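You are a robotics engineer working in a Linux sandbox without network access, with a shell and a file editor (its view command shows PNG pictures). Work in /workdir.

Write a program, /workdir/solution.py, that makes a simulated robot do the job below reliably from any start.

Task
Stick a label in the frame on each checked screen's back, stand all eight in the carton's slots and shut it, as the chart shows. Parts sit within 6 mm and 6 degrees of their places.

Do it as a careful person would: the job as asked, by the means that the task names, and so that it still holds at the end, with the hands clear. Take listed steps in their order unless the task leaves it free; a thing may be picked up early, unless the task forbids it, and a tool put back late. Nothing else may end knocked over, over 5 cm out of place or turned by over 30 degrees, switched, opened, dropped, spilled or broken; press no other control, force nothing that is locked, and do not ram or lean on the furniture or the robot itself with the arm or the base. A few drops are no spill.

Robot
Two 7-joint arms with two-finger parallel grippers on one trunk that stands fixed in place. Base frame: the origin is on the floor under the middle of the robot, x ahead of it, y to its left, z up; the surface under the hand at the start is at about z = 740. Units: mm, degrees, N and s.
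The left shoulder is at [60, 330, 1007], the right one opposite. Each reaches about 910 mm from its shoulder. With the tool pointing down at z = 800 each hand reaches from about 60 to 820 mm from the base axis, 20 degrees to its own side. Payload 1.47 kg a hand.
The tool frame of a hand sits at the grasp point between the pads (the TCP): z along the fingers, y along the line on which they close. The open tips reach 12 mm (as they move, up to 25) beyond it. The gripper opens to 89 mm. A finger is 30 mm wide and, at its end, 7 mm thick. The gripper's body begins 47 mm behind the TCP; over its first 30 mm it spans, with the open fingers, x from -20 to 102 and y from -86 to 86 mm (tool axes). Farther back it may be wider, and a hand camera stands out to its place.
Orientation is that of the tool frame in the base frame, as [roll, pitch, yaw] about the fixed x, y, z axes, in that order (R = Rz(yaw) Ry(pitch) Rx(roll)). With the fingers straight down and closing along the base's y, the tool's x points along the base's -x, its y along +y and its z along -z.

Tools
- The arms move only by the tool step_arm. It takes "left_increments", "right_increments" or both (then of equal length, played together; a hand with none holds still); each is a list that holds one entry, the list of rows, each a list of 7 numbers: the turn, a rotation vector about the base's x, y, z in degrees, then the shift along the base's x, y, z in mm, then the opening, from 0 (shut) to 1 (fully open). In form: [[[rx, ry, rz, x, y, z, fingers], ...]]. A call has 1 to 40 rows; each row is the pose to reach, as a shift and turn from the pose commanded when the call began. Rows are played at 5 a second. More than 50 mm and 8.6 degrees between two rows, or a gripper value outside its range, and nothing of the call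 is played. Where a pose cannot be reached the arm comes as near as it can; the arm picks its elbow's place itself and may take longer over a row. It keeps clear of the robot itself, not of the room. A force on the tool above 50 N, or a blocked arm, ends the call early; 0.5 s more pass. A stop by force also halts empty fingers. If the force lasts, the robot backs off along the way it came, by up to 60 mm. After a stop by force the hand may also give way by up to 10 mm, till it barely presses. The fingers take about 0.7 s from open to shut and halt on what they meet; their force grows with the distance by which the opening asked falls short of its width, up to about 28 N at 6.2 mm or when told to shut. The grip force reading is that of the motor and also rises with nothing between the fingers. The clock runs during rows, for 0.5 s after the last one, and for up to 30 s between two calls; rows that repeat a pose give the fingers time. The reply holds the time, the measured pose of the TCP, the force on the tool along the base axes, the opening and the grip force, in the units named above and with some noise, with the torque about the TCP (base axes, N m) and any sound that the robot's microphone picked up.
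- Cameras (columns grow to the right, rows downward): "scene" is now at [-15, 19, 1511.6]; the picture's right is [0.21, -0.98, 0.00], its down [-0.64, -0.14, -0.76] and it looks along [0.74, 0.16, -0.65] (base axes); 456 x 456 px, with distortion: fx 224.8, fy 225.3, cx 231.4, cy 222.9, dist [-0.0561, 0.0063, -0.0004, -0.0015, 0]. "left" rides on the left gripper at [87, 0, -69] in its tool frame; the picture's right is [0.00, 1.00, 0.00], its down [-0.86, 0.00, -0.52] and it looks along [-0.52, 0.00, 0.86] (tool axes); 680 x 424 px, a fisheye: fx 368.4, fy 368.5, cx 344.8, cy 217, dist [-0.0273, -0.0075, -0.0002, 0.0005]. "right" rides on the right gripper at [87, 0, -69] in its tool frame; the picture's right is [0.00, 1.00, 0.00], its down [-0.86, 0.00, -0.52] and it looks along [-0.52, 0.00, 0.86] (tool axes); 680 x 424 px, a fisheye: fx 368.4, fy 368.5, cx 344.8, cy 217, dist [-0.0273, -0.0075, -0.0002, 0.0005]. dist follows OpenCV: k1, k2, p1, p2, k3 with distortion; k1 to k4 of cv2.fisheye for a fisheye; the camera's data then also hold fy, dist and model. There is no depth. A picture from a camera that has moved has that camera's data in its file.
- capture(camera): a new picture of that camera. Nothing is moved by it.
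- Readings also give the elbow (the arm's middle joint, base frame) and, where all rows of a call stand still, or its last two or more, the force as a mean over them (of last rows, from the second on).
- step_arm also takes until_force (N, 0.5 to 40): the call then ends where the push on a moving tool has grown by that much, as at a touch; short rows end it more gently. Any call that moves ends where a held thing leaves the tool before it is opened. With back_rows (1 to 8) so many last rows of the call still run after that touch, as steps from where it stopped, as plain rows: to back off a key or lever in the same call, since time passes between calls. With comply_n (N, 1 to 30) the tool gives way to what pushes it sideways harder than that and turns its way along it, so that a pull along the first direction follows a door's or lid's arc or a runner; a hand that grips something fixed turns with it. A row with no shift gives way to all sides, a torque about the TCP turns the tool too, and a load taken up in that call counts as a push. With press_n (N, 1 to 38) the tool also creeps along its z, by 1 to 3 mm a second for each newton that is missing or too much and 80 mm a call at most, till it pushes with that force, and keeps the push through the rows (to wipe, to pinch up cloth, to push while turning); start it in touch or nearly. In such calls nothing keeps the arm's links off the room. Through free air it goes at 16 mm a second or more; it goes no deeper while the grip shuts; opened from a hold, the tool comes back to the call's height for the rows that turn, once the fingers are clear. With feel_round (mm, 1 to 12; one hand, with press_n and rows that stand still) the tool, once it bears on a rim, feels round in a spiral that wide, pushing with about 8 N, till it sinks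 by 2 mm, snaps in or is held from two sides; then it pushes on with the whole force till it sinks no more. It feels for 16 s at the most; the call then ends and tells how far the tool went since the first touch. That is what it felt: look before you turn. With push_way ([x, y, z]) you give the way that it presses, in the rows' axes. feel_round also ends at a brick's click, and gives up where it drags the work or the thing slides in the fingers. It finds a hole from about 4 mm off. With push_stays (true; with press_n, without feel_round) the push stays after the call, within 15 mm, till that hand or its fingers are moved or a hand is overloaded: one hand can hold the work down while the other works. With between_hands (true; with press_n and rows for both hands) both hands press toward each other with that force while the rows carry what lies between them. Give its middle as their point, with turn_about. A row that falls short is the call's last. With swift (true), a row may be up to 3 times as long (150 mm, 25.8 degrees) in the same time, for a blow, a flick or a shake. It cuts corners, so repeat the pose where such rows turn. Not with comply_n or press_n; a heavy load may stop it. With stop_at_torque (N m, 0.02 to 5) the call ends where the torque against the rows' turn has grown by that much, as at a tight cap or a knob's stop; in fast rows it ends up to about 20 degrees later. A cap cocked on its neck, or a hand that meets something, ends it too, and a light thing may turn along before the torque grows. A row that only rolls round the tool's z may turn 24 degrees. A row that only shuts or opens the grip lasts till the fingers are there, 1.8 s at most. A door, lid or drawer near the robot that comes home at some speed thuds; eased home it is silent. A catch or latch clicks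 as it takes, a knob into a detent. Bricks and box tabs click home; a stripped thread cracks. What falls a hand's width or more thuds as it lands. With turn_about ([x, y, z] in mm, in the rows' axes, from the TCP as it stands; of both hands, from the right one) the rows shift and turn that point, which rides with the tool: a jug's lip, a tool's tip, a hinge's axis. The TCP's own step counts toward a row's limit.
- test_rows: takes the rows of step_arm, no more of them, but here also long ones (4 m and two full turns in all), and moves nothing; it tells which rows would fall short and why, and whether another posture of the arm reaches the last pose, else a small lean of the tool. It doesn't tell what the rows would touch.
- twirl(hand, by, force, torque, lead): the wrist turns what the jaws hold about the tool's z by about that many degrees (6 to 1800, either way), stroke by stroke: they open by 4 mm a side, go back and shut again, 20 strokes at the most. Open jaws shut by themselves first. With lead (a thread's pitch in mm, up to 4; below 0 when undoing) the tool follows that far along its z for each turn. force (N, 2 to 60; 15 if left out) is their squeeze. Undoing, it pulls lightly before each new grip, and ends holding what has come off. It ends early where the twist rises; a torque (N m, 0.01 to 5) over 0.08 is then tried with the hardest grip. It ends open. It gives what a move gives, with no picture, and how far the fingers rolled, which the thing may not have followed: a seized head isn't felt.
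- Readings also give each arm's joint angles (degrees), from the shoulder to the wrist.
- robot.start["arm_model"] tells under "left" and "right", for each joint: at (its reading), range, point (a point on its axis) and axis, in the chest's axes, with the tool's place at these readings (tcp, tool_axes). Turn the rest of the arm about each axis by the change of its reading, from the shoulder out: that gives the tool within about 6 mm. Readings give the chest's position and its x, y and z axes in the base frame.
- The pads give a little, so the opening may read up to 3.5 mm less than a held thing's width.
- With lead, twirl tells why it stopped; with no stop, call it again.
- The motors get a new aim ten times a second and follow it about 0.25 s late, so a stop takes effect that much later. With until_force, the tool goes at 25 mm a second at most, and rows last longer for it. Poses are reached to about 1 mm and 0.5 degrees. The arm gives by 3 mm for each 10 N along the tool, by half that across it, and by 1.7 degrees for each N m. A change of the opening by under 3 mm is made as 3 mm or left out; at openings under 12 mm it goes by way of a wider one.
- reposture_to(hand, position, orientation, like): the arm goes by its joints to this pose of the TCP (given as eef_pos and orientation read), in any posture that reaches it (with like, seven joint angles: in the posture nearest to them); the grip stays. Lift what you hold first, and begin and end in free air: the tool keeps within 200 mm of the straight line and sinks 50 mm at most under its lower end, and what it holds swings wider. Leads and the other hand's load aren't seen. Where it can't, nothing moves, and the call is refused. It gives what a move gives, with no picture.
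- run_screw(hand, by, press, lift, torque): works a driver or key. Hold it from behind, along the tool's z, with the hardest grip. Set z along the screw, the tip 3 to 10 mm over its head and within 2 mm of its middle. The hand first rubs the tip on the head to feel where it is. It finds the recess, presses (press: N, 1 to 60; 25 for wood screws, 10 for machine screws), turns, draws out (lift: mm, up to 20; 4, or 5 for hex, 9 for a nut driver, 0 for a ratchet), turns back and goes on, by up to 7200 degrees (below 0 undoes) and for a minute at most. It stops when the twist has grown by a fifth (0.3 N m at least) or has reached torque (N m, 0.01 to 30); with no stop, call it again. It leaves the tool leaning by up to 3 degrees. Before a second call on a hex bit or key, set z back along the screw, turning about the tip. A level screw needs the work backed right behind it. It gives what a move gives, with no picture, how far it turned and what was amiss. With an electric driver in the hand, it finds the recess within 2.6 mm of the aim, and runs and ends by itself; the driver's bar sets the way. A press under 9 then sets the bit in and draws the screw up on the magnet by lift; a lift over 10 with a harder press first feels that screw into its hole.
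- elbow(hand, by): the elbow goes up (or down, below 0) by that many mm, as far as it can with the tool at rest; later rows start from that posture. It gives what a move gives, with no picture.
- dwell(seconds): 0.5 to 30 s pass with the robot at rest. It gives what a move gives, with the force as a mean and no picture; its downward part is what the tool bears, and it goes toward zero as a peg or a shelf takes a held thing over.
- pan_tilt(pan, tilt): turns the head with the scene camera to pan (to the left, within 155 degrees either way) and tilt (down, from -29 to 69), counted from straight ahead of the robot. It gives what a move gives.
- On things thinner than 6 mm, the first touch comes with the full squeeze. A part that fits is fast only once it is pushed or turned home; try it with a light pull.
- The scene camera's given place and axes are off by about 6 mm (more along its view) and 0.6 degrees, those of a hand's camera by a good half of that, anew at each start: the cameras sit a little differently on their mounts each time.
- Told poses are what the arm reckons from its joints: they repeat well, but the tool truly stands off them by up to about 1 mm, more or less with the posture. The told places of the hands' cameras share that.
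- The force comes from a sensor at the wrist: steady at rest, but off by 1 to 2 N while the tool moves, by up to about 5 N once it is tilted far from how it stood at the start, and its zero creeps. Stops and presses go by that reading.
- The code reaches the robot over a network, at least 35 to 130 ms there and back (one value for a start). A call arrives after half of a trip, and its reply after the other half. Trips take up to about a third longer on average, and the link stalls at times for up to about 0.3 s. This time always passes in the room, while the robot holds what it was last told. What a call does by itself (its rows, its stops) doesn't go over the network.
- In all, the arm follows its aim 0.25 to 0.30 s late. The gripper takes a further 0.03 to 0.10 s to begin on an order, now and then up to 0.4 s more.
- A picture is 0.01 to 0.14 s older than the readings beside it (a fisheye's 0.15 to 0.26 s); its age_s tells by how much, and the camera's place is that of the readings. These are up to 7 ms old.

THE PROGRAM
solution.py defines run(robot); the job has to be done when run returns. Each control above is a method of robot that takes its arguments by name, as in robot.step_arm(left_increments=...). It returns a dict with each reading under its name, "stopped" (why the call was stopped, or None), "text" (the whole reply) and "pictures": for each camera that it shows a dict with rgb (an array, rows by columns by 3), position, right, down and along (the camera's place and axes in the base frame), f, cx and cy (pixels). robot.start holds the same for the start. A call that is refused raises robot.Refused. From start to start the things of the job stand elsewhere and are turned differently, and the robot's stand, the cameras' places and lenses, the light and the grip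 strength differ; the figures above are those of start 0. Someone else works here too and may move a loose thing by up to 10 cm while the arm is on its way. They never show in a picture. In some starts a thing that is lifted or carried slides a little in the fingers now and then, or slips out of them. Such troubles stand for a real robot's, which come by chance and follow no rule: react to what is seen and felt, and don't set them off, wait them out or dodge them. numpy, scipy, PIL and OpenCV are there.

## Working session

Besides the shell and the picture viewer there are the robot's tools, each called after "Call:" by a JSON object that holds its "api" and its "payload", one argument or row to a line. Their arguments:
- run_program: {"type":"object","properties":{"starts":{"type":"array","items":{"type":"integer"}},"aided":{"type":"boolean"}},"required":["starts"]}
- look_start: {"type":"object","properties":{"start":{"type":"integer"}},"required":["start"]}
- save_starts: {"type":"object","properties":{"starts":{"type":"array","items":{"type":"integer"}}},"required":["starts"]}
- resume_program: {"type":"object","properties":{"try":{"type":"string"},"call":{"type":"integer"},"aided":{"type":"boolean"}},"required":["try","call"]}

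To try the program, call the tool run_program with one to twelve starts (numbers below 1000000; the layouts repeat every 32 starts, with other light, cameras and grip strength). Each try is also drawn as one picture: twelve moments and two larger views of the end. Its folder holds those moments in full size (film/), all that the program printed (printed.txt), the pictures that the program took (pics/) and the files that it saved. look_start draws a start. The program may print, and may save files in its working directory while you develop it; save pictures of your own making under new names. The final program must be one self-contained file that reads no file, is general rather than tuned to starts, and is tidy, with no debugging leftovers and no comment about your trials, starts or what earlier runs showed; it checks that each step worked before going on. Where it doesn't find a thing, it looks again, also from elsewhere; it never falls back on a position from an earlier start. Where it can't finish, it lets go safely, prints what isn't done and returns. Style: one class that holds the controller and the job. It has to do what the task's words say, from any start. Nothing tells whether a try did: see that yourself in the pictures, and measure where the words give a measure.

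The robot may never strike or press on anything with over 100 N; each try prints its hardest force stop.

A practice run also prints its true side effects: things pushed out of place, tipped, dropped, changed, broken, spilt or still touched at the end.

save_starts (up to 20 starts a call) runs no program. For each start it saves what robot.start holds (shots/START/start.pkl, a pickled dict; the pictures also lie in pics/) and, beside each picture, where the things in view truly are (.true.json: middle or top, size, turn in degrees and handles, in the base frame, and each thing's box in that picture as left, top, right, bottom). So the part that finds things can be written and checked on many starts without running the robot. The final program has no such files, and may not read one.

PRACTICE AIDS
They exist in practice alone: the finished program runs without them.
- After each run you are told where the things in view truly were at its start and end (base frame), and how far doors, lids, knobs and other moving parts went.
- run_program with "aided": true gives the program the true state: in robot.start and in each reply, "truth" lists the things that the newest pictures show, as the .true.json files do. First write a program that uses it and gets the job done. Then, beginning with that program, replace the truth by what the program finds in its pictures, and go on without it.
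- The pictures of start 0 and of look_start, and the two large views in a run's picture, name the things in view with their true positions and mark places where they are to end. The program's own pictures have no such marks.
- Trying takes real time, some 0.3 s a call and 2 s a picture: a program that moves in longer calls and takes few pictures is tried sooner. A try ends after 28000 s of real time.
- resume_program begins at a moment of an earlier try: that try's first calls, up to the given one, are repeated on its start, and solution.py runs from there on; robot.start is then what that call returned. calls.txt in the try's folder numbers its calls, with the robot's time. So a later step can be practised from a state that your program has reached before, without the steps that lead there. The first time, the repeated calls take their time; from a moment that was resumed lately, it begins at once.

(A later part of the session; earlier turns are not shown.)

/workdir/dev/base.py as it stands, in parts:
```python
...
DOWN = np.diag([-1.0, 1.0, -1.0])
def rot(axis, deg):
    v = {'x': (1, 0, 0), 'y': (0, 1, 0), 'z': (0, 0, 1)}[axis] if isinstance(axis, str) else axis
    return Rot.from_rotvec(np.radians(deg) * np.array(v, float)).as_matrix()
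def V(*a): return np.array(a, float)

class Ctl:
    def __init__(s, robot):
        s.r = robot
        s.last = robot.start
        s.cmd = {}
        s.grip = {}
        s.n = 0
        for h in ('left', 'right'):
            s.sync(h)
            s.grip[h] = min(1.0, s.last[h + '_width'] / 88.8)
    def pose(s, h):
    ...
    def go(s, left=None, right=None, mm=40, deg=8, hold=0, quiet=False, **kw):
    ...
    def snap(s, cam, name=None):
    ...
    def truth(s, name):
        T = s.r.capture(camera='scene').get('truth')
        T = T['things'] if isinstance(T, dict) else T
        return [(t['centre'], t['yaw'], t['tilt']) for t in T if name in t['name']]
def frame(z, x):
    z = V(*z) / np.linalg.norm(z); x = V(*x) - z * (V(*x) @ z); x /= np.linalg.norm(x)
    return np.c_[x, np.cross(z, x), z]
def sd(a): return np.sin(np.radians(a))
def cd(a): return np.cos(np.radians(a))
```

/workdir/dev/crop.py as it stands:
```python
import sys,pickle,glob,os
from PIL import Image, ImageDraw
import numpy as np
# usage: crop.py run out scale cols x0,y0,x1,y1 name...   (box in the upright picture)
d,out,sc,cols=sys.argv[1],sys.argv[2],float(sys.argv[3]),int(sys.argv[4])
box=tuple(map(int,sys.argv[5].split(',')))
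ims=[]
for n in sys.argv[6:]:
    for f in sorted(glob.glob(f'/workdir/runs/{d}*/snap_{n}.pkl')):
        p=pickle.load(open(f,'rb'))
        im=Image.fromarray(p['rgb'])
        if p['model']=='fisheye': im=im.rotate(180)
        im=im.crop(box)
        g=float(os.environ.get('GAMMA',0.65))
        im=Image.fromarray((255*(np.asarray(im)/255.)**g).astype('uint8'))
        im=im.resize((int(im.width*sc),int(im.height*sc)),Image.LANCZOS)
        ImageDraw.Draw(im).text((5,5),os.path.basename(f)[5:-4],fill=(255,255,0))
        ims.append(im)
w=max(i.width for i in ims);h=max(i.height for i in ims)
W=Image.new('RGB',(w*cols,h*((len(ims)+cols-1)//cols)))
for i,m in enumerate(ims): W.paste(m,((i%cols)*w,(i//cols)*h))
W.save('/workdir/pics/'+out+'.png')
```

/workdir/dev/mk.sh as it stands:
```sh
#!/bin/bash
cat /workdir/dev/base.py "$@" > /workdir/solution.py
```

Call:
{"api": "run_program", "payload": {
  "starts": [0],
  "aided": true
}}

```text
start 0: the program crashed; ended at 24 s after 15 calls; force stops 0; side effects: lcd is still touched; lcd label is still touched; picture: runs/006_start0/film.png
truly, at the start (base frame, mm): checked screen middle [455.0, 430.0, 783.0], turned 0.0 degrees; stock label middle [537.0, -28.0, 815.0], turned -90.0 degrees; checked screen middle [485.0, 430.0, 783.0], turned 0.0 degrees; stock label middle [537.0, -60.0, 815.0], turned -90.0 degrees; checked screen middle [515.0, 430.0, 783.0], turned 0.0 degrees; stock label middle [537.0, -92.0, 815.0], turned -90.0 degrees; checked screen middle [545.0, 430.0, 783.0], turned 0.0 degrees; stock label middle [537.0, -124.0, 815.0], turned -90.0 degrees; checked screen middle [575.0, 430.0, 783.0], turned 0.0 degrees; stock label middle [537.0, -156.0, 815.0], turned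 -90.0 degrees; checked screen middle [605.0, 430.0, 783.0], turned 0.0 degrees; stock label middle [537.0, -188.0, 815.0], turned -90.0 degrees; checked screen middle [635.0, 430.0, 783.0], turned 0.0 degrees; stock label middle [537.0, -220.0, 815.0], turned -90.0 degrees; checked screen middle [665.0, 430.0, 783.0], turned 0.0 degrees; stock label middle [537.0, -252.0, 815.0], turned -90.0 degrees
truly, at the end (base frame, mm): checked screen middle [480.0, 40.0, 918.0], turned -90.0 degrees; stock label middle [482.0, 50.0, 936.0], turned -91.0 degrees; checked screen middle [485.0, 430.0, 783.0], turned 0.0 degrees; stock label middle [537.0, -60.0, 815.0], turned -90.0 degrees; checked screen middle [515.0, 430.0, 783.0], turned 0.0 degrees; stock label middle [537.0, -92.0, 815.0], turned -90.0 degrees; stock label middle [537.0, -124.0, 815.0], turned -90.0 degrees; stock label middle [537.0, -156.0, 815.0], turned -90.0 degrees; stock label middle [537.0, -188.0, 815.0], turned -90.0 degrees; stock label middle [537.0, -220.0, 815.0], turned -90.0 degrees; checked screen middle [665.0, 430.0, 783.0], turned 0.0 degrees; stock label middle [537.0, -252.0, 815.0], turned -90.0 degrees; slotted screen carton right dust flap middle [604.0, 46.0, 837.0], turned to 142.0 degrees (shut 0.0, open 150.0); slotted screen carton middle [605.0, 150.0, 781.0], turned -90.0 degrees; slotted screen carton left dust flap middle [604.0, 254.0, 837.0], turned to 142.0 degrees (shut 0.0, open 150.0); slotted screen carton lid middle [700.0, 150.0, 887.0], turned to 112.0 degrees (shut 0.0, open 175.0)
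truly, parts that move: slotted screen carton right dust flap turns from 0 (shut) to 150 (open) degrees: 142 at the start, 142 to 142 on the way, 142 at the end; slotted screen carton left dust flap turns from 0 (shut) to 150 (open) degrees: 142 at the start, 142 to 142 on the way, 142 at the end; slotted screen carton lid turns from 0 (shut) to 175 (open) degrees: 112 at the start, 112 to 112 on the way, 112 at the end
1 F=[-0.2, -0.2, 0.1] T=[0.0, 0.03, 0.02] w=15.7 ff=0.1 q=[34.8, 37.6, 24.3, 138.4, -127.2, 97.9, 76.2] 
t=9.3 left p=[454.9, 430.3, 832.4] o=[179.9, 0.0, -89.9] err=[-0.1  0.3  0.4],0.1 F=[-0.1, -0.3, -0.2] T=[0.04, -0.01, 0.0] w=16.4 ff=0.0 q=[80.8, -13.3, -95.4, 139.8, -20.4, 40.9, -88.9] 
t=9.3 right p=[507.0, -27.9, 815.3] o=[90.1, 0.0, 89.9] err=[0.  0.1 0. ],0.1 F=[-0.3, -0.2, 0.2] T=[0.0, 0.03, 0.02] w=15.7 ff=0.0 q=[32.9, 38.3, 21.5, 134.9, -131.4, 94.1, 74.8] 
t=11.1 left p=[455.0, 430.3, 832.4] o=[179.9, 0.0, -89.9] err=[0.  0.3 0.4],0.1 F=[-0.1, -0.4, -0.2] T=[0.06, -0.01, 0.0] w=2.9 ff=24.1 q=[80.8, -13.3, -95.4, 139.8, -20.5, 40.8, -88.9] 
t=11.1 right p=[507.0, -27.9, 815.3] o=[90.1, 0.0, 89.9] err=[0.  0.1 0. ],0.1 F=[-0.1, -0.2, 0.0] T=[0.0, 0.02, 0.03] w=0.4 ff=23.2 q=[32.9, 38.3, 21.6, 134.9, -131.4, 94.1, 74.8] 
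t=13.7 left p=[455.2, 430.3, 900.1] o=[179.9, 0.0, -89.9] err=[0.2 0.3 0.1],0.1 F=[0.0, 0.0, -0.7] T=[-0.01, 0.0, 0.0] w=2.9 ff=24.7 q=[58.6, -20.2, -69.9, 135.1, -23.4, 54.6, -85.9] 
t=13.7 right p=[507.0, -28.1, 854.8] o=[90.1, 0.0, 89.9] err=[ 0.  -0.1 -0.5],0.1 F=[-0.1, 0.0, 0.1] T=[0.0, 0.02, 0.0] w=0.4 ff=22.3 q=[31.5, 30.4, 23.0, 137.7, -129.6, 89.9, 72.1] 
t=20.4 left p=[480.1, 89.0, 918.6] o=[90.1, -0.1, -0.1] err=[0.1 0.  0.1],0.2 F=[-1.1, -2.4, -0.1] T=[0.07, 0.0, 0.15] w=2.9 ff=25.0 q=[39.5, 30.1, -43.3, 130.6, 99.5, 107.7, -62.1] 
t=20.4 right p=[407.7, -77.8, 965.2] o=[115.0, 0.0, 89.9] err=[ 0.7  0.2 -0.1],0.1 F=[0.0, -0.1, 0.0] T=[0.01, 0.01, 0.01] w=0.4 ff=22.9 q=[26.5, -23.3, 24.4, 155.7, -93.2, 37.5, 39.9] 
t=22.3 right p=[454.6, 50.4, 970.6] o=[115.0, 0.1, 89.9] err=[-0.1  0.4 -0.5],0.1 F=[-0.1, -0.1, 0.0] T=[0.0, -0.01, 0.02] w=0.4 ff=23.4 q=[28.0, 4.2, 31.9, 130.0, -92.0, 53.2, 36.7] 
t=23.9 right p=[455.2, 50.0, 947.9] o=[115.3, 0.0, 89.9] err=[0.5 0.  0.8],0.3 F=[-0.2, -0.2, 3.1] T=[0.01, 0.18, 0.01] w=0.4 ff=23.4 q=[28.4, 7.3, 31.8, 130.3, -94.9, 54.5, 40.2] 
Traceback (most recent call last):
  File "solution.py", line 115, in run
    print(c.truth('label'), c.truth('screen'))
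                            ~~~~~~~^^^^^^^^^^
  File "solution.py", line 82, in truth
    return [(t['centre'], t['yaw'], t['tilt']) for t in T if name in t['name']]
                          ~^^^^^^^
KeyError: 'yaw'
```

```bash
cd /workdir; sed -i "s/(t\['centre'\], t\['yaw'\], t\['tilt'\])/(t['centre'], t.get('yaw'), t.get('tilt'))/" dev/base.py; python3 dev/crop.py 006 a 1.0 2 0,0,680,424 01_left 03_left 04_left 05_right
```

```text
(no output)
```

View /workdir/pics/a.png

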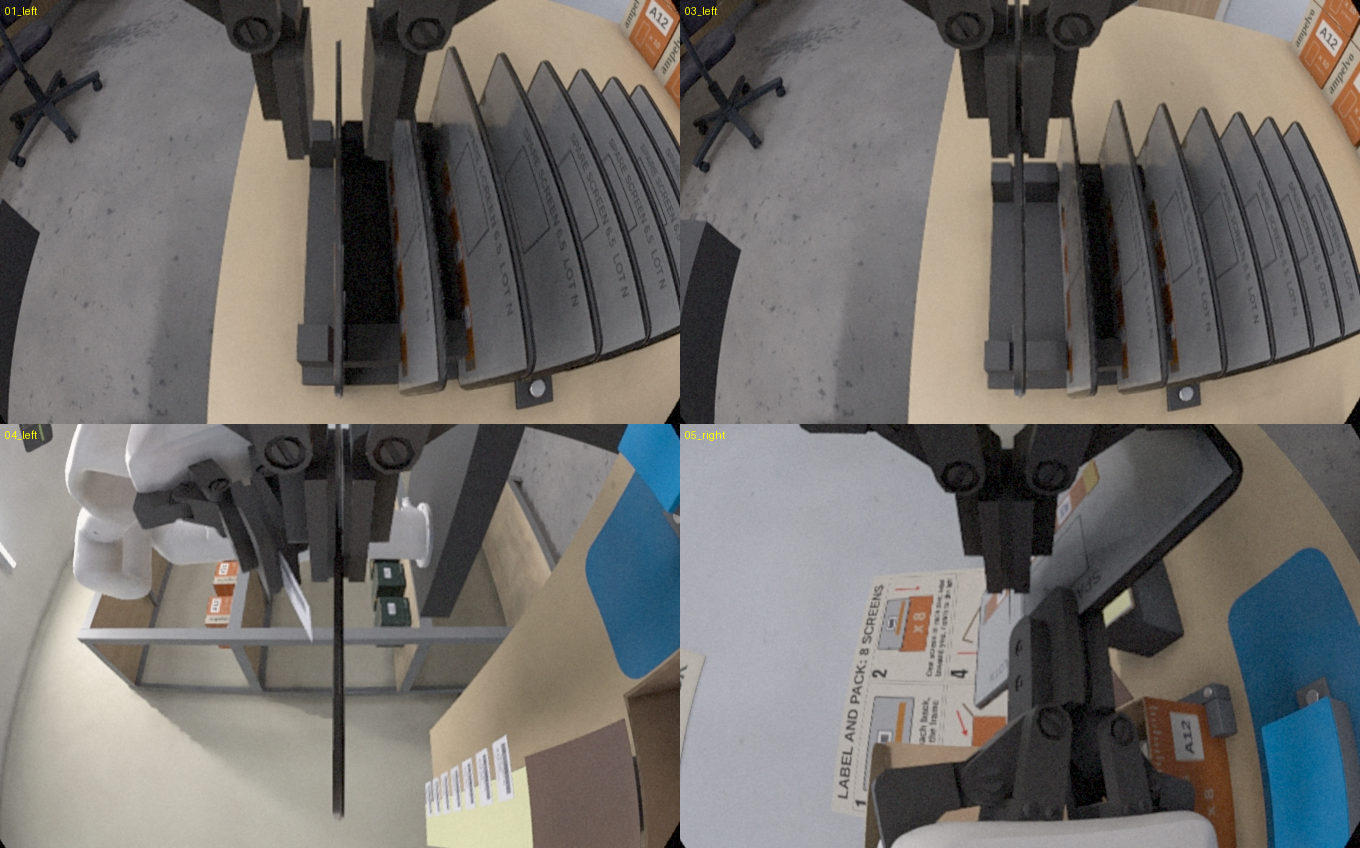

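```bash
cd /workdir/dev; cat ../runs/006_start0/calls.txt | tr '\n' ';'; sed -i "s|s.grip\[h\] = min(1.0, s.last\[h + '_width'\] / 88.8)|s.grip[h] = 0.0 if s.last[h + '_finger_force'] > 5 else min(1.0, s.last[h + '_width'] / 88.8)|" base.py
cat > e5.py <<'EOF'

def run(robot):
    c = Ctl(robot)
    F = V(480, 48, 920)   # frame middle on the back
    b = 38
    R2 = frame((cd(b), 0, -sd(b)), (0, 1, 0))
    end = F + V(20, 0, 0)
    P2 = end - 50 * R2[:, 2]
    c.go(right=[(P2 + V(0, 0, 30), R2)], hold=2)
    for dz in (2, -1, -4, -7, -10):
        c.go(right=[(P2 + V(0, 0, dz), R2)], mm=3, hold=3)
        c.snap('left')
        print(dz, c.last['right_mean force'], c.truth('label')[0], c.truth('checked')[0])
    c.go(right=[(None, None, 0.06)], hold=3)
    c.snap('left')
    print(c.last['right_mean force'], c.truth('label')[0], c.truth('checked')[0])
    for d in (5, 10, 20, 40):
        c.go(right=[(P2 + V(0, 0, -7) - d * R2[:, 2], R2)], mm=3, hold=3)
        c.snap('left')
        print(d, c.last['right_mean force'], c.truth('label')[0])
    c.snap('right')
EOF
./mk.sh e5.py
```

```text
1 5.6 s step_arm;2 7.3 s step_arm;3 7.4 s capture;4 9.3 s step_arm;5 11.1 s step_arm;6 11.2 s capture;7 13.7 s step_arm;8 13.8 s capture;9 20.4 s step_arm;10 22.3 s step_arm;11 23.9 s step_arm;12 24.1 s capture;13 24.2 s capture;14 24.3 s capture;15 24.4 s capture;
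```

Call:
{"api": "resume_program", "payload": {
  "try": "006_start0",
  "call": 9,
  "aided": true
}}

```text
start 0: the program ran to its end; ended at 44 s after 38 calls; force stops 0; side effects: lcd is still touched; lcd label is still touched; picture: runs/007_start0/film.png
truly, at the start (base frame, mm): checked screen middle [455.0, 430.0, 783.0], turned 0.0 degrees; stock label middle [537.0, -28.0, 815.0], turned -90.0 degrees; checked screen middle [485.0, 430.0, 783.0], turned 0.0 degrees; stock label middle [537.0, -60.0, 815.0], turned -90.0 degrees; checked screen middle [515.0, 430.0, 783.0], turned 0.0 degrees; stock label middle [537.0, -92.0, 815.0], turned -90.0 degrees; checked screen middle [545.0, 430.0, 783.0], turned 0.0 degrees; stock label middle [537.0, -124.0, 815.0], turned -90.0 degrees; checked screen middle [575.0, 430.0, 783.0], turned 0.0 degrees; stock label middle [537.0, -156.0, 815.0], turned -90.0 degrees; checked screen middle [605.0, 430.0, 783.0], turned 0.0 degrees; stock label middle [537.0, -188.0, 815.0], turned -90.0 degrees; checked screen middle [635.0, 430.0, 783.0], turned 0.0 degrees; stock label middle [537.0, -220.0, 815.0], turned -90.0 degrees; checked screen middle [665.0, 430.0, 783.0], turned 0.0 degrees; stock label middle [537.0, -252.0, 815.0], turned -90.0 degrees
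truly, at the end (base frame, mm): checked screen middle [480.0, 40.0, 920.0], turned -90.0 degrees; stock label middle [451.0, 48.0, 949.0], turned -92.0 degrees; checked screen middle [485.0, 430.0, 783.0], turned 0.0 degrees; stock label middle [537.0, -60.0, 815.0], turned -90.0 degrees; checked screen middle [515.0, 430.0, 783.0], turned 0.0 degrees; stock label middle [537.0, -92.0, 815.0], turned -90.0 degrees; stock label middle [537.0, -124.0, 815.0], turned -90.0 degrees; stock label middle [537.0, -156.0, 815.0], turned -90.0 degrees; stock label middle [537.0, -188.0, 815.0], turned -90.0 degrees; stock label middle [537.0, -220.0, 815.0], turned -90.0 degrees; checked screen middle [665.0, 430.0, 783.0], turned 0.0 degrees; stock label middle [537.0, -252.0, 815.0], turned -90.0 degrees; slotted screen carton right dust flap middle [604.0, 46.0, 837.0], turned to 142.0 degrees (shut 0.0, open 150.0); slotted screen carton middle [605.0, 150.0, 781.0], turned -90.0 degrees; slotted screen carton left dust flap middle [604.0, 254.0, 837.0], turned to 142.0 degrees (shut 0.0, open 150.0); slotted screen carton lid middle [700.0, 150.0, 887.0], turned to 112.0 degrees (shut 0.0, open 175.0)
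truly, parts that move: slotted screen carton right dust flap turns from 0 (shut) to 150 (open) degrees: 142 at the start, 142 to 142 on the way, 142 at the end; slotted screen carton left dust flap turns from 0 (shut) to 150 (open) degrees: 142 at the start, 142 to 142 on the way, 142 at the end; slotted screen carton lid turns from 0 (shut) to 175 (open) degrees: 112 at the start, 112 to 112 on the way, 112 at the end
0.4 ff=22.9 q=[28.0, 4.3, 26.7, 127.5, -77.7, 42.7, 22.9] 
2 [0.11, -0.02, 0.06] ([484.0, 47.0, 936.0], -90.0, 38) ([480.0, 40.0, 919.0], -90.0, 180)
t=27.3 right p=[460.3, 47.9, 949.8] o=[127.9, -0.1, 90.0] err=[-0.3 -0.1  0. ],0.1 F=[-0.1, 0.0, 0.9] T=[0.0, -0.02, 0.0] w=0.4 ff=23.2 q=[28.0, 4.7, 26.7, 127.5, -78.4, 42.8, 23.6] 
-1 [-0.09, -0.09, 0.56] ([484.0, 47.0, 933.0], -90.0, 38) ([480.0, 40.0, 919.0], -90.0, 180)
t=29.1 right p=[460.5, 48.3, 948.8] o=[127.6, -0.1, 90.0] err=[-0.1  0.3  2. ],0.4 F=[-0.3, -0.2, 3.2] T=[0.03, -0.12, 0.01] w=0.4 ff=23.3 q=[28.1, 4.8, 26.7, 127.6, -79.1, 42.9, 24.3] 
-4 [-0.45, -0.18, 3.08] ([484.0, 48.0, 932.0], -92.0, 37) ([480.0, 41.0, 918.0], -90.0, 180)
t=30.9 right p=[460.4, 48.7, 947.9] o=[127.3, -0.2, 89.9] err=[-0.2  0.7  4.1],0.7 F=[-1.6, -1.4, 6.5] T=[0.0, -0.21, -0.05] w=0.7 ff=23.3 q=[28.3, 5.1, 26.7, 127.5, -79.6, 43.2, 24.9] 
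-7 [-1.56, -1.27, 6.24] ([484.0, 49.0, 931.0], -93.0, 36) ([480.0, 40.0, 918.0], -90.0, 179)
t=32.7 right p=[460.3, 48.9, 946.5] o=[127.0, -0.4, 89.9] err=[-0.3  0.9  5.7],1.1 F=[-0.6, -0.7, 8.6] T=[0.05, -0.29, -0.03] w=0.7 ff=23.1 q=[28.3, 5.2, 26.7, 127.7, -80.4, 43.2, 25.8] 
-10 [-0.87, -0.91, 8.39] ([484.0, 49.0, 930.0], -93.0, 35) ([480.0, 40.0, 917.0], -90.0, 179)
t=34.6 right p=[459.1, 48.2, 941.8] o=[127.9, -0.2, 90.0] err=[-1.5  0.2  1. ],0.2 F=[-1.6, -0.5, 2.7] T=[-0.01, -0.02, -0.01] w=4.0 ff=0.9 q=[28.2, 5.5, 26.6, 127.8, -79.8, 42.8, 25.3] 
[-1.36, -0.69, 4.04] ([484.0, 49.0, 928.0], -92.0, 22) ([480.0, 40.0, 919.0], -90.0, 179)
t=36.8 right p=[456.5, 48.1, 947.0] o=[128.0, -0.2, 90.0] err=[-0.2  0.1  0.1],0.2 F=[0.0, 0.0, 0.1] T=[0.01, 0.02, 0.01] w=4.9 ff=0.2 q=[28.2, 4.6, 26.8, 128.0, -78.5, 42.8, 24.3] 
5 [-0.11, -0.06, 0.04] ([480.0, 48.0, 931.0], -92.0, 29)
t=38.7 right p=[452.2, 47.9, 950.4] o=[128.0, -0.2, 89.9] err=[-0.5 -0.1  0.5],0.2 F=[-0.1, 0.0, 0.0] T=[0.0, -0.01, 0.0] w=4.9 ff=0.0 q=[28.4, 3.7, 27.1, 128.4, -77.6, 43.0, 23.8] 
10 [-0.01, 0.02, 0.02] ([475.0, 48.0, 932.0], -93.0, 34)
t=40.9 right p=[444.2, 48.2, 955.7] o=[128.0, -0.2, 90.0] err=[-0.6  0.2 -0.4],0.2 F=[0.0, 0.0, 0.0] T=[0.0, -0.01, 0.01] w=4.9 ff=0.0 q=[28.8, 2.2, 27.5, 129.1, -76.0, 43.3, 23.0] 
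20 [-0.01, 0.07, 0.03] ([466.0, 48.0, 937.0], -92.0, 37)
t=43.8 right p=[429.1, 48.3, 968.4] o=[128.0, -0.2, 90.0] err=[ 0.   0.3 -0. ],0.2 F=[0.1, -0.1, 0.0] T=[0.01, 0.01, 0.02] w=4.9 ff=0.2 q=[29.5, -0.9, 28.3, 130.4, -72.5, 44.0, 21.2] 
40 [0.08, -0.09, 0.09] ([451.0, 48.0, 949.0], -92.0, 37)
```

```bash
cd /workdir; python3 dev/crop.py 007 a 1.8 5 220,30,370,250 '*_left'
```

```text
(no output)
```

View /workdir/pics/a.png

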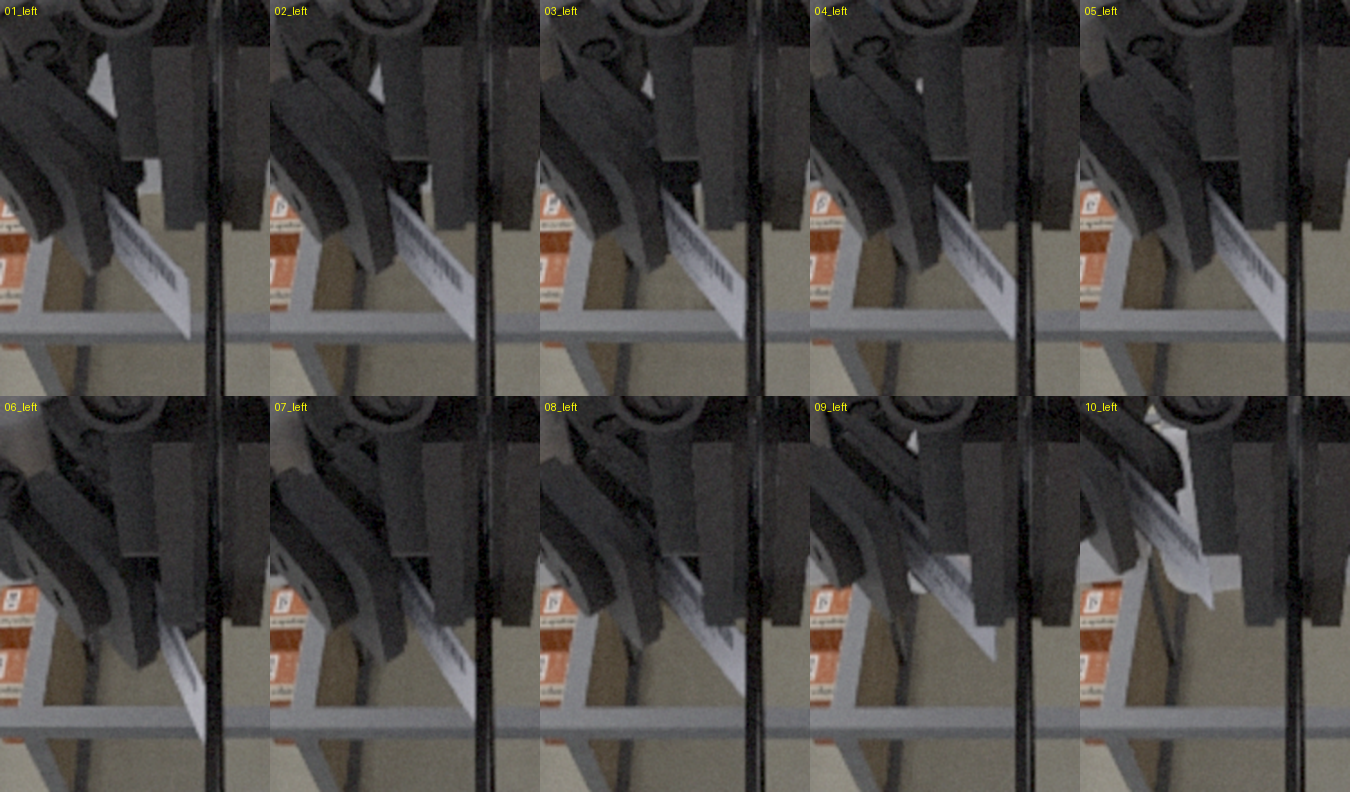

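```bash
cd /workdir/dev; cat > e6.py <<'EOF'

def run(robot):
    c = Ctl(robot)
    F = V(480, 44, 920)   # frame middle on the back
    def pose(b, w, x, h):
        R = frame((cd(b), 0, -sd(b)), (0, 1, 0))
        low = F + V(x, 0, h)
        return (low + (6.3 + w / 2) * R[:, 1] - 23.3 * R[:, 2], R, w / 88.8)
    def note(tag, pic=True):
        if pic: c.snap('left')
        print('>>', tag, c.last['right_mean force'], c.truth('label')[0])
    c.go(right=[pose(38, 0, -6, 40)], hold=2, quiet=True)
    c.go(right=[pose(38, 20, -6, 40)], hold=5, quiet=True)
    note('open in air')
    robot.dwell(seconds=5); note('waited', False)
    for b, h in ((38, 12), (38, 6), (38, 1), (50, 1), (60, 1), (70, 1)):
        c.go(right=[pose(b, 20, -6, h)], mm=3, deg=3, hold=3, quiet=True)
        note((b, h))
    for x, h in ((-12, 1), (-20, 1), (-25, 30)):
        c.go(right=[pose(70, 20, x, h)], mm=3, deg=3, hold=3, quiet=True)
        note((x, h))
EOF
./mk.sh e6.py
```

```text
(no output)
```

Call:
{"api": "resume_program", "payload": {
  "try": "006_start0",
  "call": 9,
  "aided": true
}}

```text
start 0: the program ran to its end; ended at 52 s after 33 calls; force stops 0; side effects: lcd is still touched; lcd label is still touched; picture: runs/008_start0/film.png
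truly, at the start (base frame, mm): checked screen middle [455.0, 430.0, 783.0], turned 0.0 degrees; stock label middle [537.0, -28.0, 815.0], turned -90.0 degrees; checked screen middle [485.0, 430.0, 783.0], turned 0.0 degrees; stock label middle [537.0, -60.0, 815.0], turned -90.0 degrees; checked screen middle [515.0, 430.0, 783.0], turned 0.0 degrees; stock label middle [537.0, -92.0, 815.0], turned -90.0 degrees; checked screen middle [545.0, 430.0, 783.0], turned 0.0 degrees; stock label middle [537.0, -124.0, 815.0], turned -90.0 degrees; checked screen middle [575.0, 430.0, 783.0], turned 0.0 degrees; stock label middle [537.0, -156.0, 815.0], turned -90.0 degrees; checked screen middle [605.0, 430.0, 783.0], turned 0.0 degrees; stock label middle [537.0, -188.0, 815.0], turned -90.0 degrees; checked screen middle [635.0, 430.0, 783.0], turned 0.0 degrees; stock label middle [537.0, -220.0, 815.0], turned -90.0 degrees; checked screen middle [665.0, 430.0, 783.0], turned 0.0 degrees; stock label middle [537.0, -252.0, 815.0], turned -90.0 degrees
truly, at the end (base frame, mm): checked screen middle [480.0, 40.0, 919.0], turned -90.0 degrees; stock label middle [465.0, 47.0, 945.0], turned -85.0 degrees; checked screen middle [485.0, 430.0, 783.0], turned 0.0 degrees; stock label middle [537.0, -60.0, 815.0], turned -90.0 degrees; checked screen middle [515.0, 430.0, 783.0], turned 0.0 degrees; stock label middle [537.0, -92.0, 815.0], turned -90.0 degrees; stock label middle [537.0, -124.0, 815.0], turned -90.0 degrees; stock label middle [537.0, -156.0, 815.0], turned -90.0 degrees; stock label middle [537.0, -188.0, 815.0], turned -90.0 degrees; stock label middle [537.0, -220.0, 815.0], turned -90.0 degrees; checked screen middle [665.0, 430.0, 783.0],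 turned 0.0 degrees; stock label middle [537.0, -252.0, 815.0], turned -90.0 degrees; slotted screen carton right dust flap middle [604.0, 46.0, 837.0], turned to 142.0 degrees (shut 0.0, open 150.0); slotted screen carton middle [605.0, 150.0, 781.0], turned -90.0 degrees; slotted screen carton left dust flap middle [604.0, 254.0, 837.0], turned to 142.0 degrees (shut 0.0, open 150.0); slotted screen carton lid middle [700.0, 150.0, 887.0], turned to 112.0 degrees (shut 0.0, open 175.0)
truly, parts that move: slotted screen carton right dust flap turns from 0 (shut) to 150 (open) degrees: 142 at the start, 142 to 142 on the way, 142 at the end; slotted screen carton left dust flap turns from 0 (shut) to 150 (open) degrees: 142 at the start, 142 to 142 on the way, 142 at the end; slotted screen carton lid turns from 0 (shut) to 175 (open) degrees: 112 at the start, 112 to 112 on the way, 112 at the end
>> open in air [-0.08, -0.07, -0.02] ([482.0, 45.0, 958.0], -85.0, 60)
>> waited [-0.08, -0.07, -0.02] ([482.0, 45.0, 958.0], -85.0, 60)
>> (38, 12) [-0.03, 0.03, 0.09] ([484.0, 45.0, 933.0], -84.0, 37)
>> (38, 6) [-0.29, -0.02, 0.51] ([487.0, 45.0, 932.0], -77.0, 31)
>> (38, 1) [-0.12, 0.09, 0.47] ([487.0, 44.0, 928.0], -85.0, 20)
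>> (50, 1) [0.01, 0.07, 0.1] ([489.0, 44.0, 928.0], -87.0, 21)
>> (60, 1) [-0.02, 0.05, 0.03] ([491.0, 43.0, 929.0], -89.0, 23)
>> (70, 1) [0.05, 0.07, 0.1] ([494.0, 43.0, 928.0], -90.0, 23)
>> (-12, 1) [0.07, 0.05, 0.01] ([488.0, 43.0, 928.0], -87.0, 23)
>> (-20, 1) [0.05, -0.03, 0.09] ([481.0, 44.0, 928.0], -85.0, 22)
>> (-25, 30) [0.07, 0.03, -0.08] ([465.0, 47.0, 945.0], -85.0, 69)
```

```bash
cd /workdir; python3 dev/crop.py 008 a 1.6 5 200,30,370,250 '*_left'
```

```text
(no output)
```

View /workdir/pics/a.png

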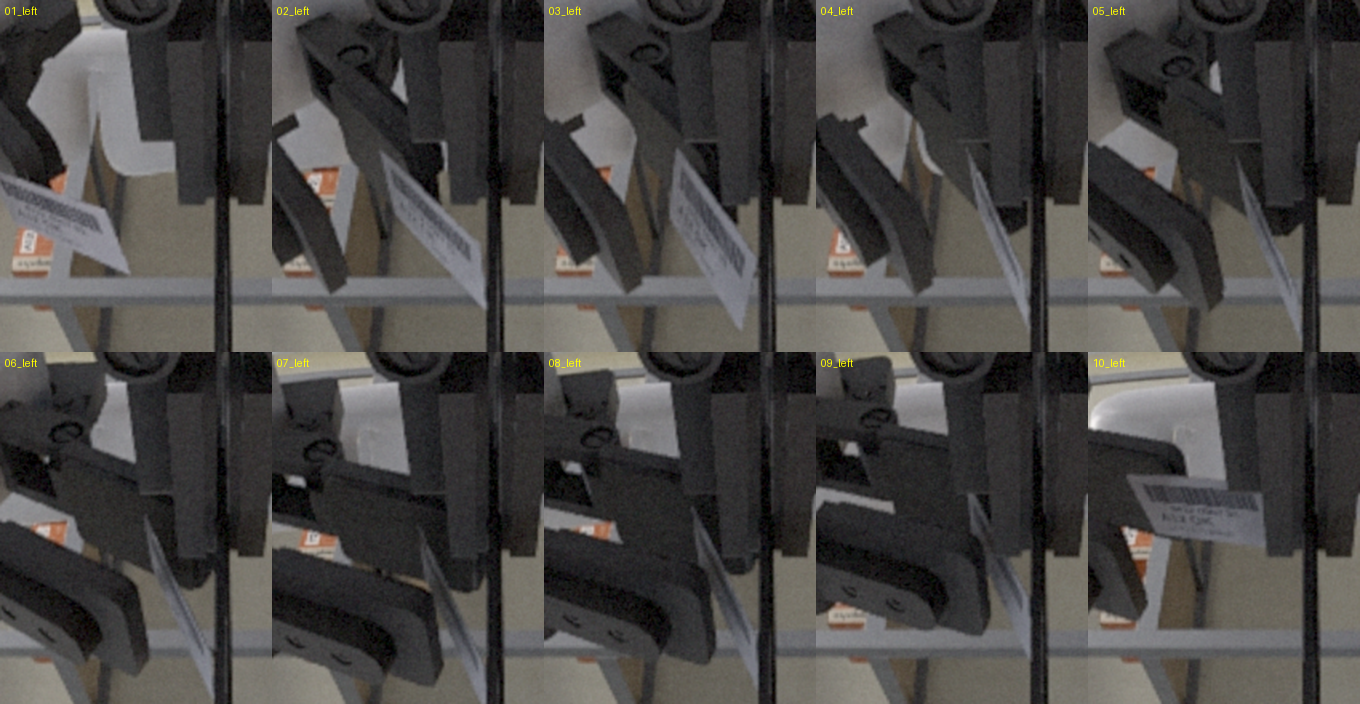

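```bash
cd /workdir/dev; cat > e7.py <<'EOF'

def run(robot):
    c = Ctl(robot)
    E = V(398.5 + 20, 40, 920)
    def pose(b, h, dx=0):
        R = frame((cd(b), 0, -sd(b)), (0, 1, 0))
        return (E + V(dx, 0, h) - 50 * R[:, 2], R)
    def note(tag, pic=False):
        if pic: c.snap('left')
        print('>>', tag, c.last['right_mean force'], c.last['right_eef_pos'], c.last['right_width'], c.last['stopped'], [l for l in c.last['text'].split('\n') if not l.startswith(('left', 'right', 'clock', 'chest', 'head'))])
    c.go(right=[pose(30, 30)], hold=2, quiet=True)
    for b in (30, 24, 19, 14, 9, 4, 0):
        c.go(right=[pose(b, 4)], hold=2, quiet=True)
        for h in (-4, 1, 3):
            c.go(right=[pose(b, h)], mm=3, hold=3, quiet=True)
            note((b, h))
        print(c.truth('label')[0])
    c.go(right=[pose(0, -3)], mm=3, hold=3, quiet=True); note('down')
    c.go(right=[(None, None, 0.1)], mm=3, hold=3, quiet=True); note('open')
    print(c.truth('label')[0])
    c.go(right=[pose(0, -3, -5)], mm=2, hold=3, quiet=True); note('back 5')
    print(c.truth('label')[0])
    c.go(right=[pose(0, -3, -30)], mm=3, hold=3, quiet=True); note('back')
    print(c.truth('label')[0])
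EOF
./mk.sh e7.py
```

```text
(no output)
```

Call:
{"api": "resume_program", "payload": {
  "try": "006_start0",
  "call": 9,
  "aided": true
}}

```text
start 0: the program ran to its end; ended at 75 s after 43 calls; force stops 0; side effects: lcd label on the floor; lcd is still touched; picture: runs/009_start0/film.png
truly, at the start (base frame, mm): checked screen middle [455.0, 430.0, 783.0], turned 0.0 degrees; stock label middle [537.0, -28.0, 815.0], turned -90.0 degrees; checked screen middle [485.0, 430.0, 783.0], turned 0.0 degrees; stock label middle [537.0, -60.0, 815.0], turned -90.0 degrees; checked screen middle [515.0, 430.0, 783.0], turned 0.0 degrees; stock label middle [537.0, -92.0, 815.0], turned -90.0 degrees; checked screen middle [545.0, 430.0, 783.0], turned 0.0 degrees; stock label middle [537.0, -124.0, 815.0], turned -90.0 degrees; checked screen middle [575.0, 430.0, 783.0], turned 0.0 degrees; stock label middle [537.0, -156.0, 815.0], turned -90.0 degrees; checked screen middle [605.0, 430.0, 783.0], turned 0.0 degrees; stock label middle [537.0, -188.0, 815.0], turned -90.0 degrees; checked screen middle [635.0, 430.0, 783.0], turned 0.0 degrees; stock label middle [537.0, -220.0, 815.0], turned -90.0 degrees; checked screen middle [665.0, 430.0, 783.0], turned 0.0 degrees; stock label middle [537.0, -252.0, 815.0], turned -90.0 degrees
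truly, at the end (base frame, mm): checked screen middle [480.0, 40.0, 919.0], turned -90.0 degrees; checked screen middle [485.0, 430.0, 783.0], turned 0.0 degrees; stock label middle [537.0, -60.0, 815.0], turned -90.0 degrees; checked screen middle [515.0, 430.0, 783.0], turned 0.0 degrees; stock label middle [537.0, -92.0, 815.0], turned -90.0 degrees; checked screen middle [545.0, 430.0, 783.0], turned 0.0 degrees; stock label middle [537.0, -124.0, 815.0], turned -90.0 degrees; checked screen middle [575.0, 430.0, 783.0], turned 0.0 degrees; stock label middle [537.0, -156.0, 815.0], turned -90.0 degrees; checked screen middle [605.0, 430.0, 783.0], turned 0.0 degrees; stock label middle [537.0, -188.0, 815.0], turned -90.0 degrees; checked screen middle [635.0, 430.0, 783.0], turned 0.0 degrees; stock label middle [537.0, -220.0, 815.0], turned -90.0 degrees; checked screen middle [665.0, 430.0, 783.0], turned 0.0 degrees; stock label middle [537.0, -252.0, 815.0], turned -90.0 degrees; slotted screen carton right dust flap middle [604.0, 46.0, 837.0], turned to 142.0 degrees (shut 0.0, open 150.0)
truly, parts that move: slotted screen carton right dust flap turns from 0 (shut) to 150 (open) degrees: 142 at the start, 142 to 142 on the way, 142 at the end; slotted screen carton left dust flap turns from 0 (shut) to 150 (open) degrees: 142 at the start, 142 to 142 on the way, 142 at the end; slotted screen carton lid turns from 0 (shut) to 175 (open) degrees: 112 at the start, 112 to 112 on the way, 112 at the end
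>> (30, -4) [0.49, -0.04, 2.96] [374.8, 40.0, 942.1] 0.4 None []
>> (30, 1) [-0.01, 0.08, 0.04] [374.9, 40.0, 945.7] 0.4 None []
>> (30, 3) [0.01, 0.0, -0.02] [374.8, 40.2, 948.0] 0.4 None []
([537.0, -60.0, 815.0], -90.0, 0)
>> (24, -4) [-0.2, -0.42, 2.84] [372.5, 40.2, 937.7] 0.4 None []
>> (24, 1) [-0.09, -0.01, 0.03] [372.2, 39.9, 941.3] 0.4 None []
>> (24, 3) [-0.04, -0.05, 0.01] [372.4, 39.9, 943.3] 0.4 None []
([537.0, -60.0, 815.0], -90.0, 0)
>> (19, -4) [-0.62, -0.47, 3.22] [371.0, 39.7, 933.3] 0.4 None []
>> (19, 1) [-0.06, -0.05, 0.22] [370.9, 39.8, 937.4] 0.4 None []
>> (19, 3) [-0.14, -0.04, 0.07] [370.7, 39.7, 939.5] 0.4 None []
([537.0, -60.0, 815.0], -90.0, 0)
>> (14, -4) [-0.41, -0.38, 2.82] [369.6, 40.2, 929.4] 0.4 None []
>> (14, 1) [-0.26, -0.02, 0.06] [369.4, 40.0, 932.8] 0.4 None []
>> (14, 3) [-0.11, -0.14, 0.09] [369.6, 39.9, 934.7] 0.4 None []
([399.0, 39.0, 929.0], -88.0, 14)
>> (9, -4) [-0.66, -0.58, 2.82] [369.2, 39.8, 925.1] 0.4 None []
>> (9, 1) [-0.26, -0.2, 0.11] [368.9, 39.7, 928.8] 0.4 None []
>> (9, 3) [-0.2, -0.09, -0.03] [369.2, 39.6, 930.7] 0.4 None []
([399.0, 39.0, 927.0], -88.0, 9)
>> (4, -4) [-0.43, -1.13, 3.23] [368.6, 40.2, 920.4] 0.4 None []
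>> (4, 1) [-0.11, -0.25, 0.07] [368.5, 39.8, 924.3] 0.4 None []
>> (4, 3) [-0.16, -0.18, 0.0] [368.8, 39.8, 926.4] 0.4 None []
([398.0, 39.0, 925.0], -88.0, 4)
>> (0, -4) [-0.42, -0.69, 2.97] [368.6, 40.1, 917.6] 0.4 None []
>> (0, 1) [-0.2, -0.28, 0.03] [368.3, 39.8, 921.3] 0.4 None []
>> (0, 3) [-0.23, -0.31, 0.16] [368.4, 39.8, 923.2] 0.4 None []
([398.0, 40.0, 924.0], -89.0, 0)
>> down [-0.27, -0.19, 2.16] [368.4, 40.1, 916.9] 0.4 None []
>> open [-0.16, -0.14, 0.54] [368.3, 40.1, 917.0] 7.9 None []
([398.0, 40.0, 920.0], -89.0, 17)
>> back 5 [-0.1, -0.3, 0.1] [362.6, 39.8, 917.3] 7.9 None []
([398.0, 40.0, 920.0], -90.0, 17)
>> back [-0.1, -0.14, 0.08] [338.2, 39.9, 917.0] 7.9 None ['heard: thud']
([537.0, -60.0, 815.0], -90.0, 0)
```

```bash
cd /workdir; head -12 runs/009*/printed.txt
```

```text
>> (30, -4) [0.49, -0.04, 2.96] [374.8, 40.0, 942.1] 0.4 None []
>> (30, 1) [-0.01, 0.08, 0.04] [374.9, 40.0, 945.7] 0.4 None []
>> (30, 3) [0.01, 0.0, -0.02] [374.8, 40.2, 948.0] 0.4 None []
([537.0, -60.0, 815.0], -90.0, 0)
>> (24, -4) [-0.2, -0.42, 2.84] [372.5, 40.2, 937.7] 0.4 None []
>> (24, 1) [-0.09, -0.01, 0.03] [372.2, 39.9, 941.3] 0.4 None []
>> (24, 3) [-0.04, -0.05, 0.01] [372.4, 39.9, 943.3] 0.4 None []
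([537.0, -60.0, 815.0], -90.0, 0)
>> (19, -4) [-0.62, -0.47, 3.22] [371.0, 39.7, 933.3] 0.4 None []
>> (19, 1) [-0.06, -0.05, 0.22] [370.9, 39.8, 937.4] 0.4 None []
>> (19, 3) [-0.14, -0.04, 0.07] [370.7, 39.7, 939.5] 0.4 None []
([537.0, -60.0, 815.0], -90.0, 0)
```

```bash
cd /workdir/dev; cat > e8.py <<'EOF'

def run(robot):
    c = Ctl(robot)
    F = V(480, 44, 920)   # frame middle on the back
    def pose(b, w, x, h):
        R = frame((cd(b), 0, -sd(b)), (0, 1, 0))
        low = F + V(x, 0, h)
        return (low + (6.3 + w / 2) * R[:, 1] - 23.3 * R[:, 2], R, w / 88.8)
    def note(tag, pic=True):
        if pic: c.snap('left')
        print('>>', tag, c.last['right_mean force'], c.last['right_width'], c.truth('label')[0], [l for l in c.last['text'].split('\n') if not l.startswith(('left', 'right', 'clock', 'chest', 'head'))])
    c.go(right=[pose(45, 0, -20, 40)], hold=2, quiet=True)
    c.go(right=[pose(45, 0, -20, 15)], mm=5, hold=2, quiet=True); note('touch')
    c.go(right=[pose(45, 20, -20, 15)], hold=3, quiet=True); note('open')
    for b, h in ((45, 4), (65, 4), (80, 4), (90, 4), (90, 2), (90, 0), (90, -3), (90, -6), (90, 5)):
        c.go(right=[pose(b, 20, -26, h)], mm=3, deg=4, hold=3, quiet=True)
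        note((b, h))
    c.go(right=[pose(90, 20, -35, 5), pose(90, 20, -35, 60)], mm=10, hold=3, quiet=True); note('away')
    c.snap('right')
    c.go(right=[((400, -100, 1050), None)], quiet=True)
    c.go(left=[((480, 120, 1000), rot('z', 180) @ DOWN)], hold=3); note('hang', False)
    print(c.truth('checked')[0])
EOF
./mk.sh e8.py
```

```text
(no output)
```

Call:
{"api": "resume_program", "payload": {
  "try": "006_start0",
  "call": 9,
  "aided": true
}}

```text
start 0: the program ran to its end; ended at 54 s after 42 calls; force stops 0; side effects: lcd is still touched; picture: runs/010_start0/film.png
truly, at the start (base frame, mm): checked screen middle [455.0, 430.0, 783.0], turned 0.0 degrees; stock label middle [537.0, -28.0, 815.0], turned -90.0 degrees; checked screen middle [485.0, 430.0, 783.0], turned 0.0 degrees; stock label middle [537.0, -60.0, 815.0], turned -90.0 degrees; checked screen middle [515.0, 430.0, 783.0], turned 0.0 degrees; stock label middle [537.0, -92.0, 815.0], turned -90.0 degrees; checked screen middle [545.0, 430.0, 783.0], turned 0.0 degrees; stock label middle [537.0, -124.0, 815.0], turned -90.0 degrees; checked screen middle [575.0, 430.0, 783.0], turned 0.0 degrees; stock label middle [537.0, -156.0, 815.0], turned -90.0 degrees; checked screen middle [605.0, 430.0, 783.0], turned 0.0 degrees; stock label middle [537.0, -188.0, 815.0], turned -90.0 degrees; checked screen middle [635.0, 430.0, 783.0], turned 0.0 degrees; stock label middle [537.0, -220.0, 815.0], turned -90.0 degrees; checked screen middle [665.0, 430.0, 783.0], turned 0.0 degrees; stock label middle [537.0, -252.0, 815.0], turned -90.0 degrees
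truly, at the end (base frame, mm): checked screen middle [479.0, 120.0, 951.0], turned -139.0 degrees; checked screen middle [485.0, 430.0, 783.0], turned 0.0 degrees; stock label middle [537.0, -60.0, 815.0], turned -90.0 degrees; checked screen middle [515.0, 430.0, 783.0], turned 0.0 degrees; stock label middle [537.0, -92.0, 815.0], turned -90.0 degrees; checked screen middle [545.0, 430.0, 783.0], turned 0.0 degrees; stock label middle [537.0, -124.0, 815.0], turned -90.0 degrees; checked screen middle [575.0, 430.0, 783.0], turned 0.0 degrees; stock label middle [537.0, -156.0, 815.0], turned -90.0 degrees; checked screen middle [605.0, 430.0, 783.0], turned 0.0 degrees; stock label middle [537.0, -188.0, 815.0], turned -90.0 degrees; checked screen middle [635.0, 430.0, 783.0], turned 0.0 degrees; stock label middle [537.0, -220.0, 815.0], turned -90.0 degrees; checked screen middle [665.0, 430.0, 783.0], turned 0.0 degrees; stock label middle [537.0, -252.0, 815.0], turned -90.0 degrees; slotted screen carton right dust flap middle [604.0, 46.0, 837.0], turned to 142.0 degrees (shut 0.0, open 150.0)
truly, parts that move: slotted screen carton right dust flap turns from 0 (shut) to 150 (open) degrees: 142 at the start, 142 to 142 on the way, 142 at the end; slotted screen carton left dust flap turns from 0 (shut) to 150 (open) degrees: 142 at the start, 142 to 142 on the way, 142 at the end; slotted screen carton lid turns from 0 (shut) to 175 (open) degrees: 112 at the start, 112 to 112 on the way, 112 at the end; slotted screen carton tuck flap turns from 4 (shut) to 90 (open) degrees: 18 at the start, 18 to 18 on the way, 18 at the end
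>> touch [-0.04, -0.05, -0.02] 0.4 ([469.0, 44.0, 936.0], -91.0, 45) []
>> open [0.0, 0.04, -0.02] 20.0 ([469.0, 43.0, 935.0], -90.0, 46) []
>> (45, 4) [0.1, 0.05, 0.07] 20.0 ([467.0, 43.0, 930.0], -89.0, 27) []
>> (65, 4) [0.03, 0.04, 0.01] 20.0 ([471.0, 43.0, 930.0], -90.0, 28) []
>> (80, 4) [-0.15, 0.09, 0.11] 20.0 ([475.0, 43.0, 930.0], -90.0, 27) []
>> (90, 4) [-0.88, -0.38, 4.44] 20.9 ([477.0, 44.0, 930.0], -90.0, 30) []
>> (90, 2) [-1.73, -0.77, 6.18] 21.2 ([478.0, 43.0, 928.0], -90.0, 29) []
>> (90, 0) [-1.52, -1.24, 7.32] 21.6 ([478.0, 44.0, 928.0], -90.0, 27) []
>> (90, -3) [-0.11, 0.1, 4.8] 20.0 ([537.0, -60.0, 815.0], -90.0, 0) ['stopped in row 4 (right hand): the held thing left the tool; the commanded pose is now the measured one']
>> (90, -6) [-0.2, -0.17, 7.05] 20.3 ([537.0, -60.0, 815.0], -90.0, 0) []
>> (90, 5) [0.05, -0.01, 0.07] 20.3 ([537.0, -60.0, 815.0], -90.0, 0) []
>> away [-0.05, 0.02, 0.06] 20.3 ([477.0, 44.0, 920.0], -90.0, 0) []
t=53.6 left p=[479.8, 120.0, 999.3] o=[-179.9, 0.0, -0.2] err=[-0.2  0.  -0.7],0.2 F=[0.5, -0.1, -0.9] T=[0.01, 0.07, 0.0] w=2.9 ff=25.0 q=[59.7, -1.3, -32.8, 112.9, -0.8, 68.3, 27.1] 
>> hang [0.05, -0.01, -0.07] 20.3 ([477.0, 118.0, 955.0], -147.0, 90) []
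([479.0, 120.0, 951.0], -138.0, 90)
```

```bash
cd /workdir; python3 dev/crop.py 010 a 1.3 6 200,30,370,250 '*_left'
```

```text
(no output)
```

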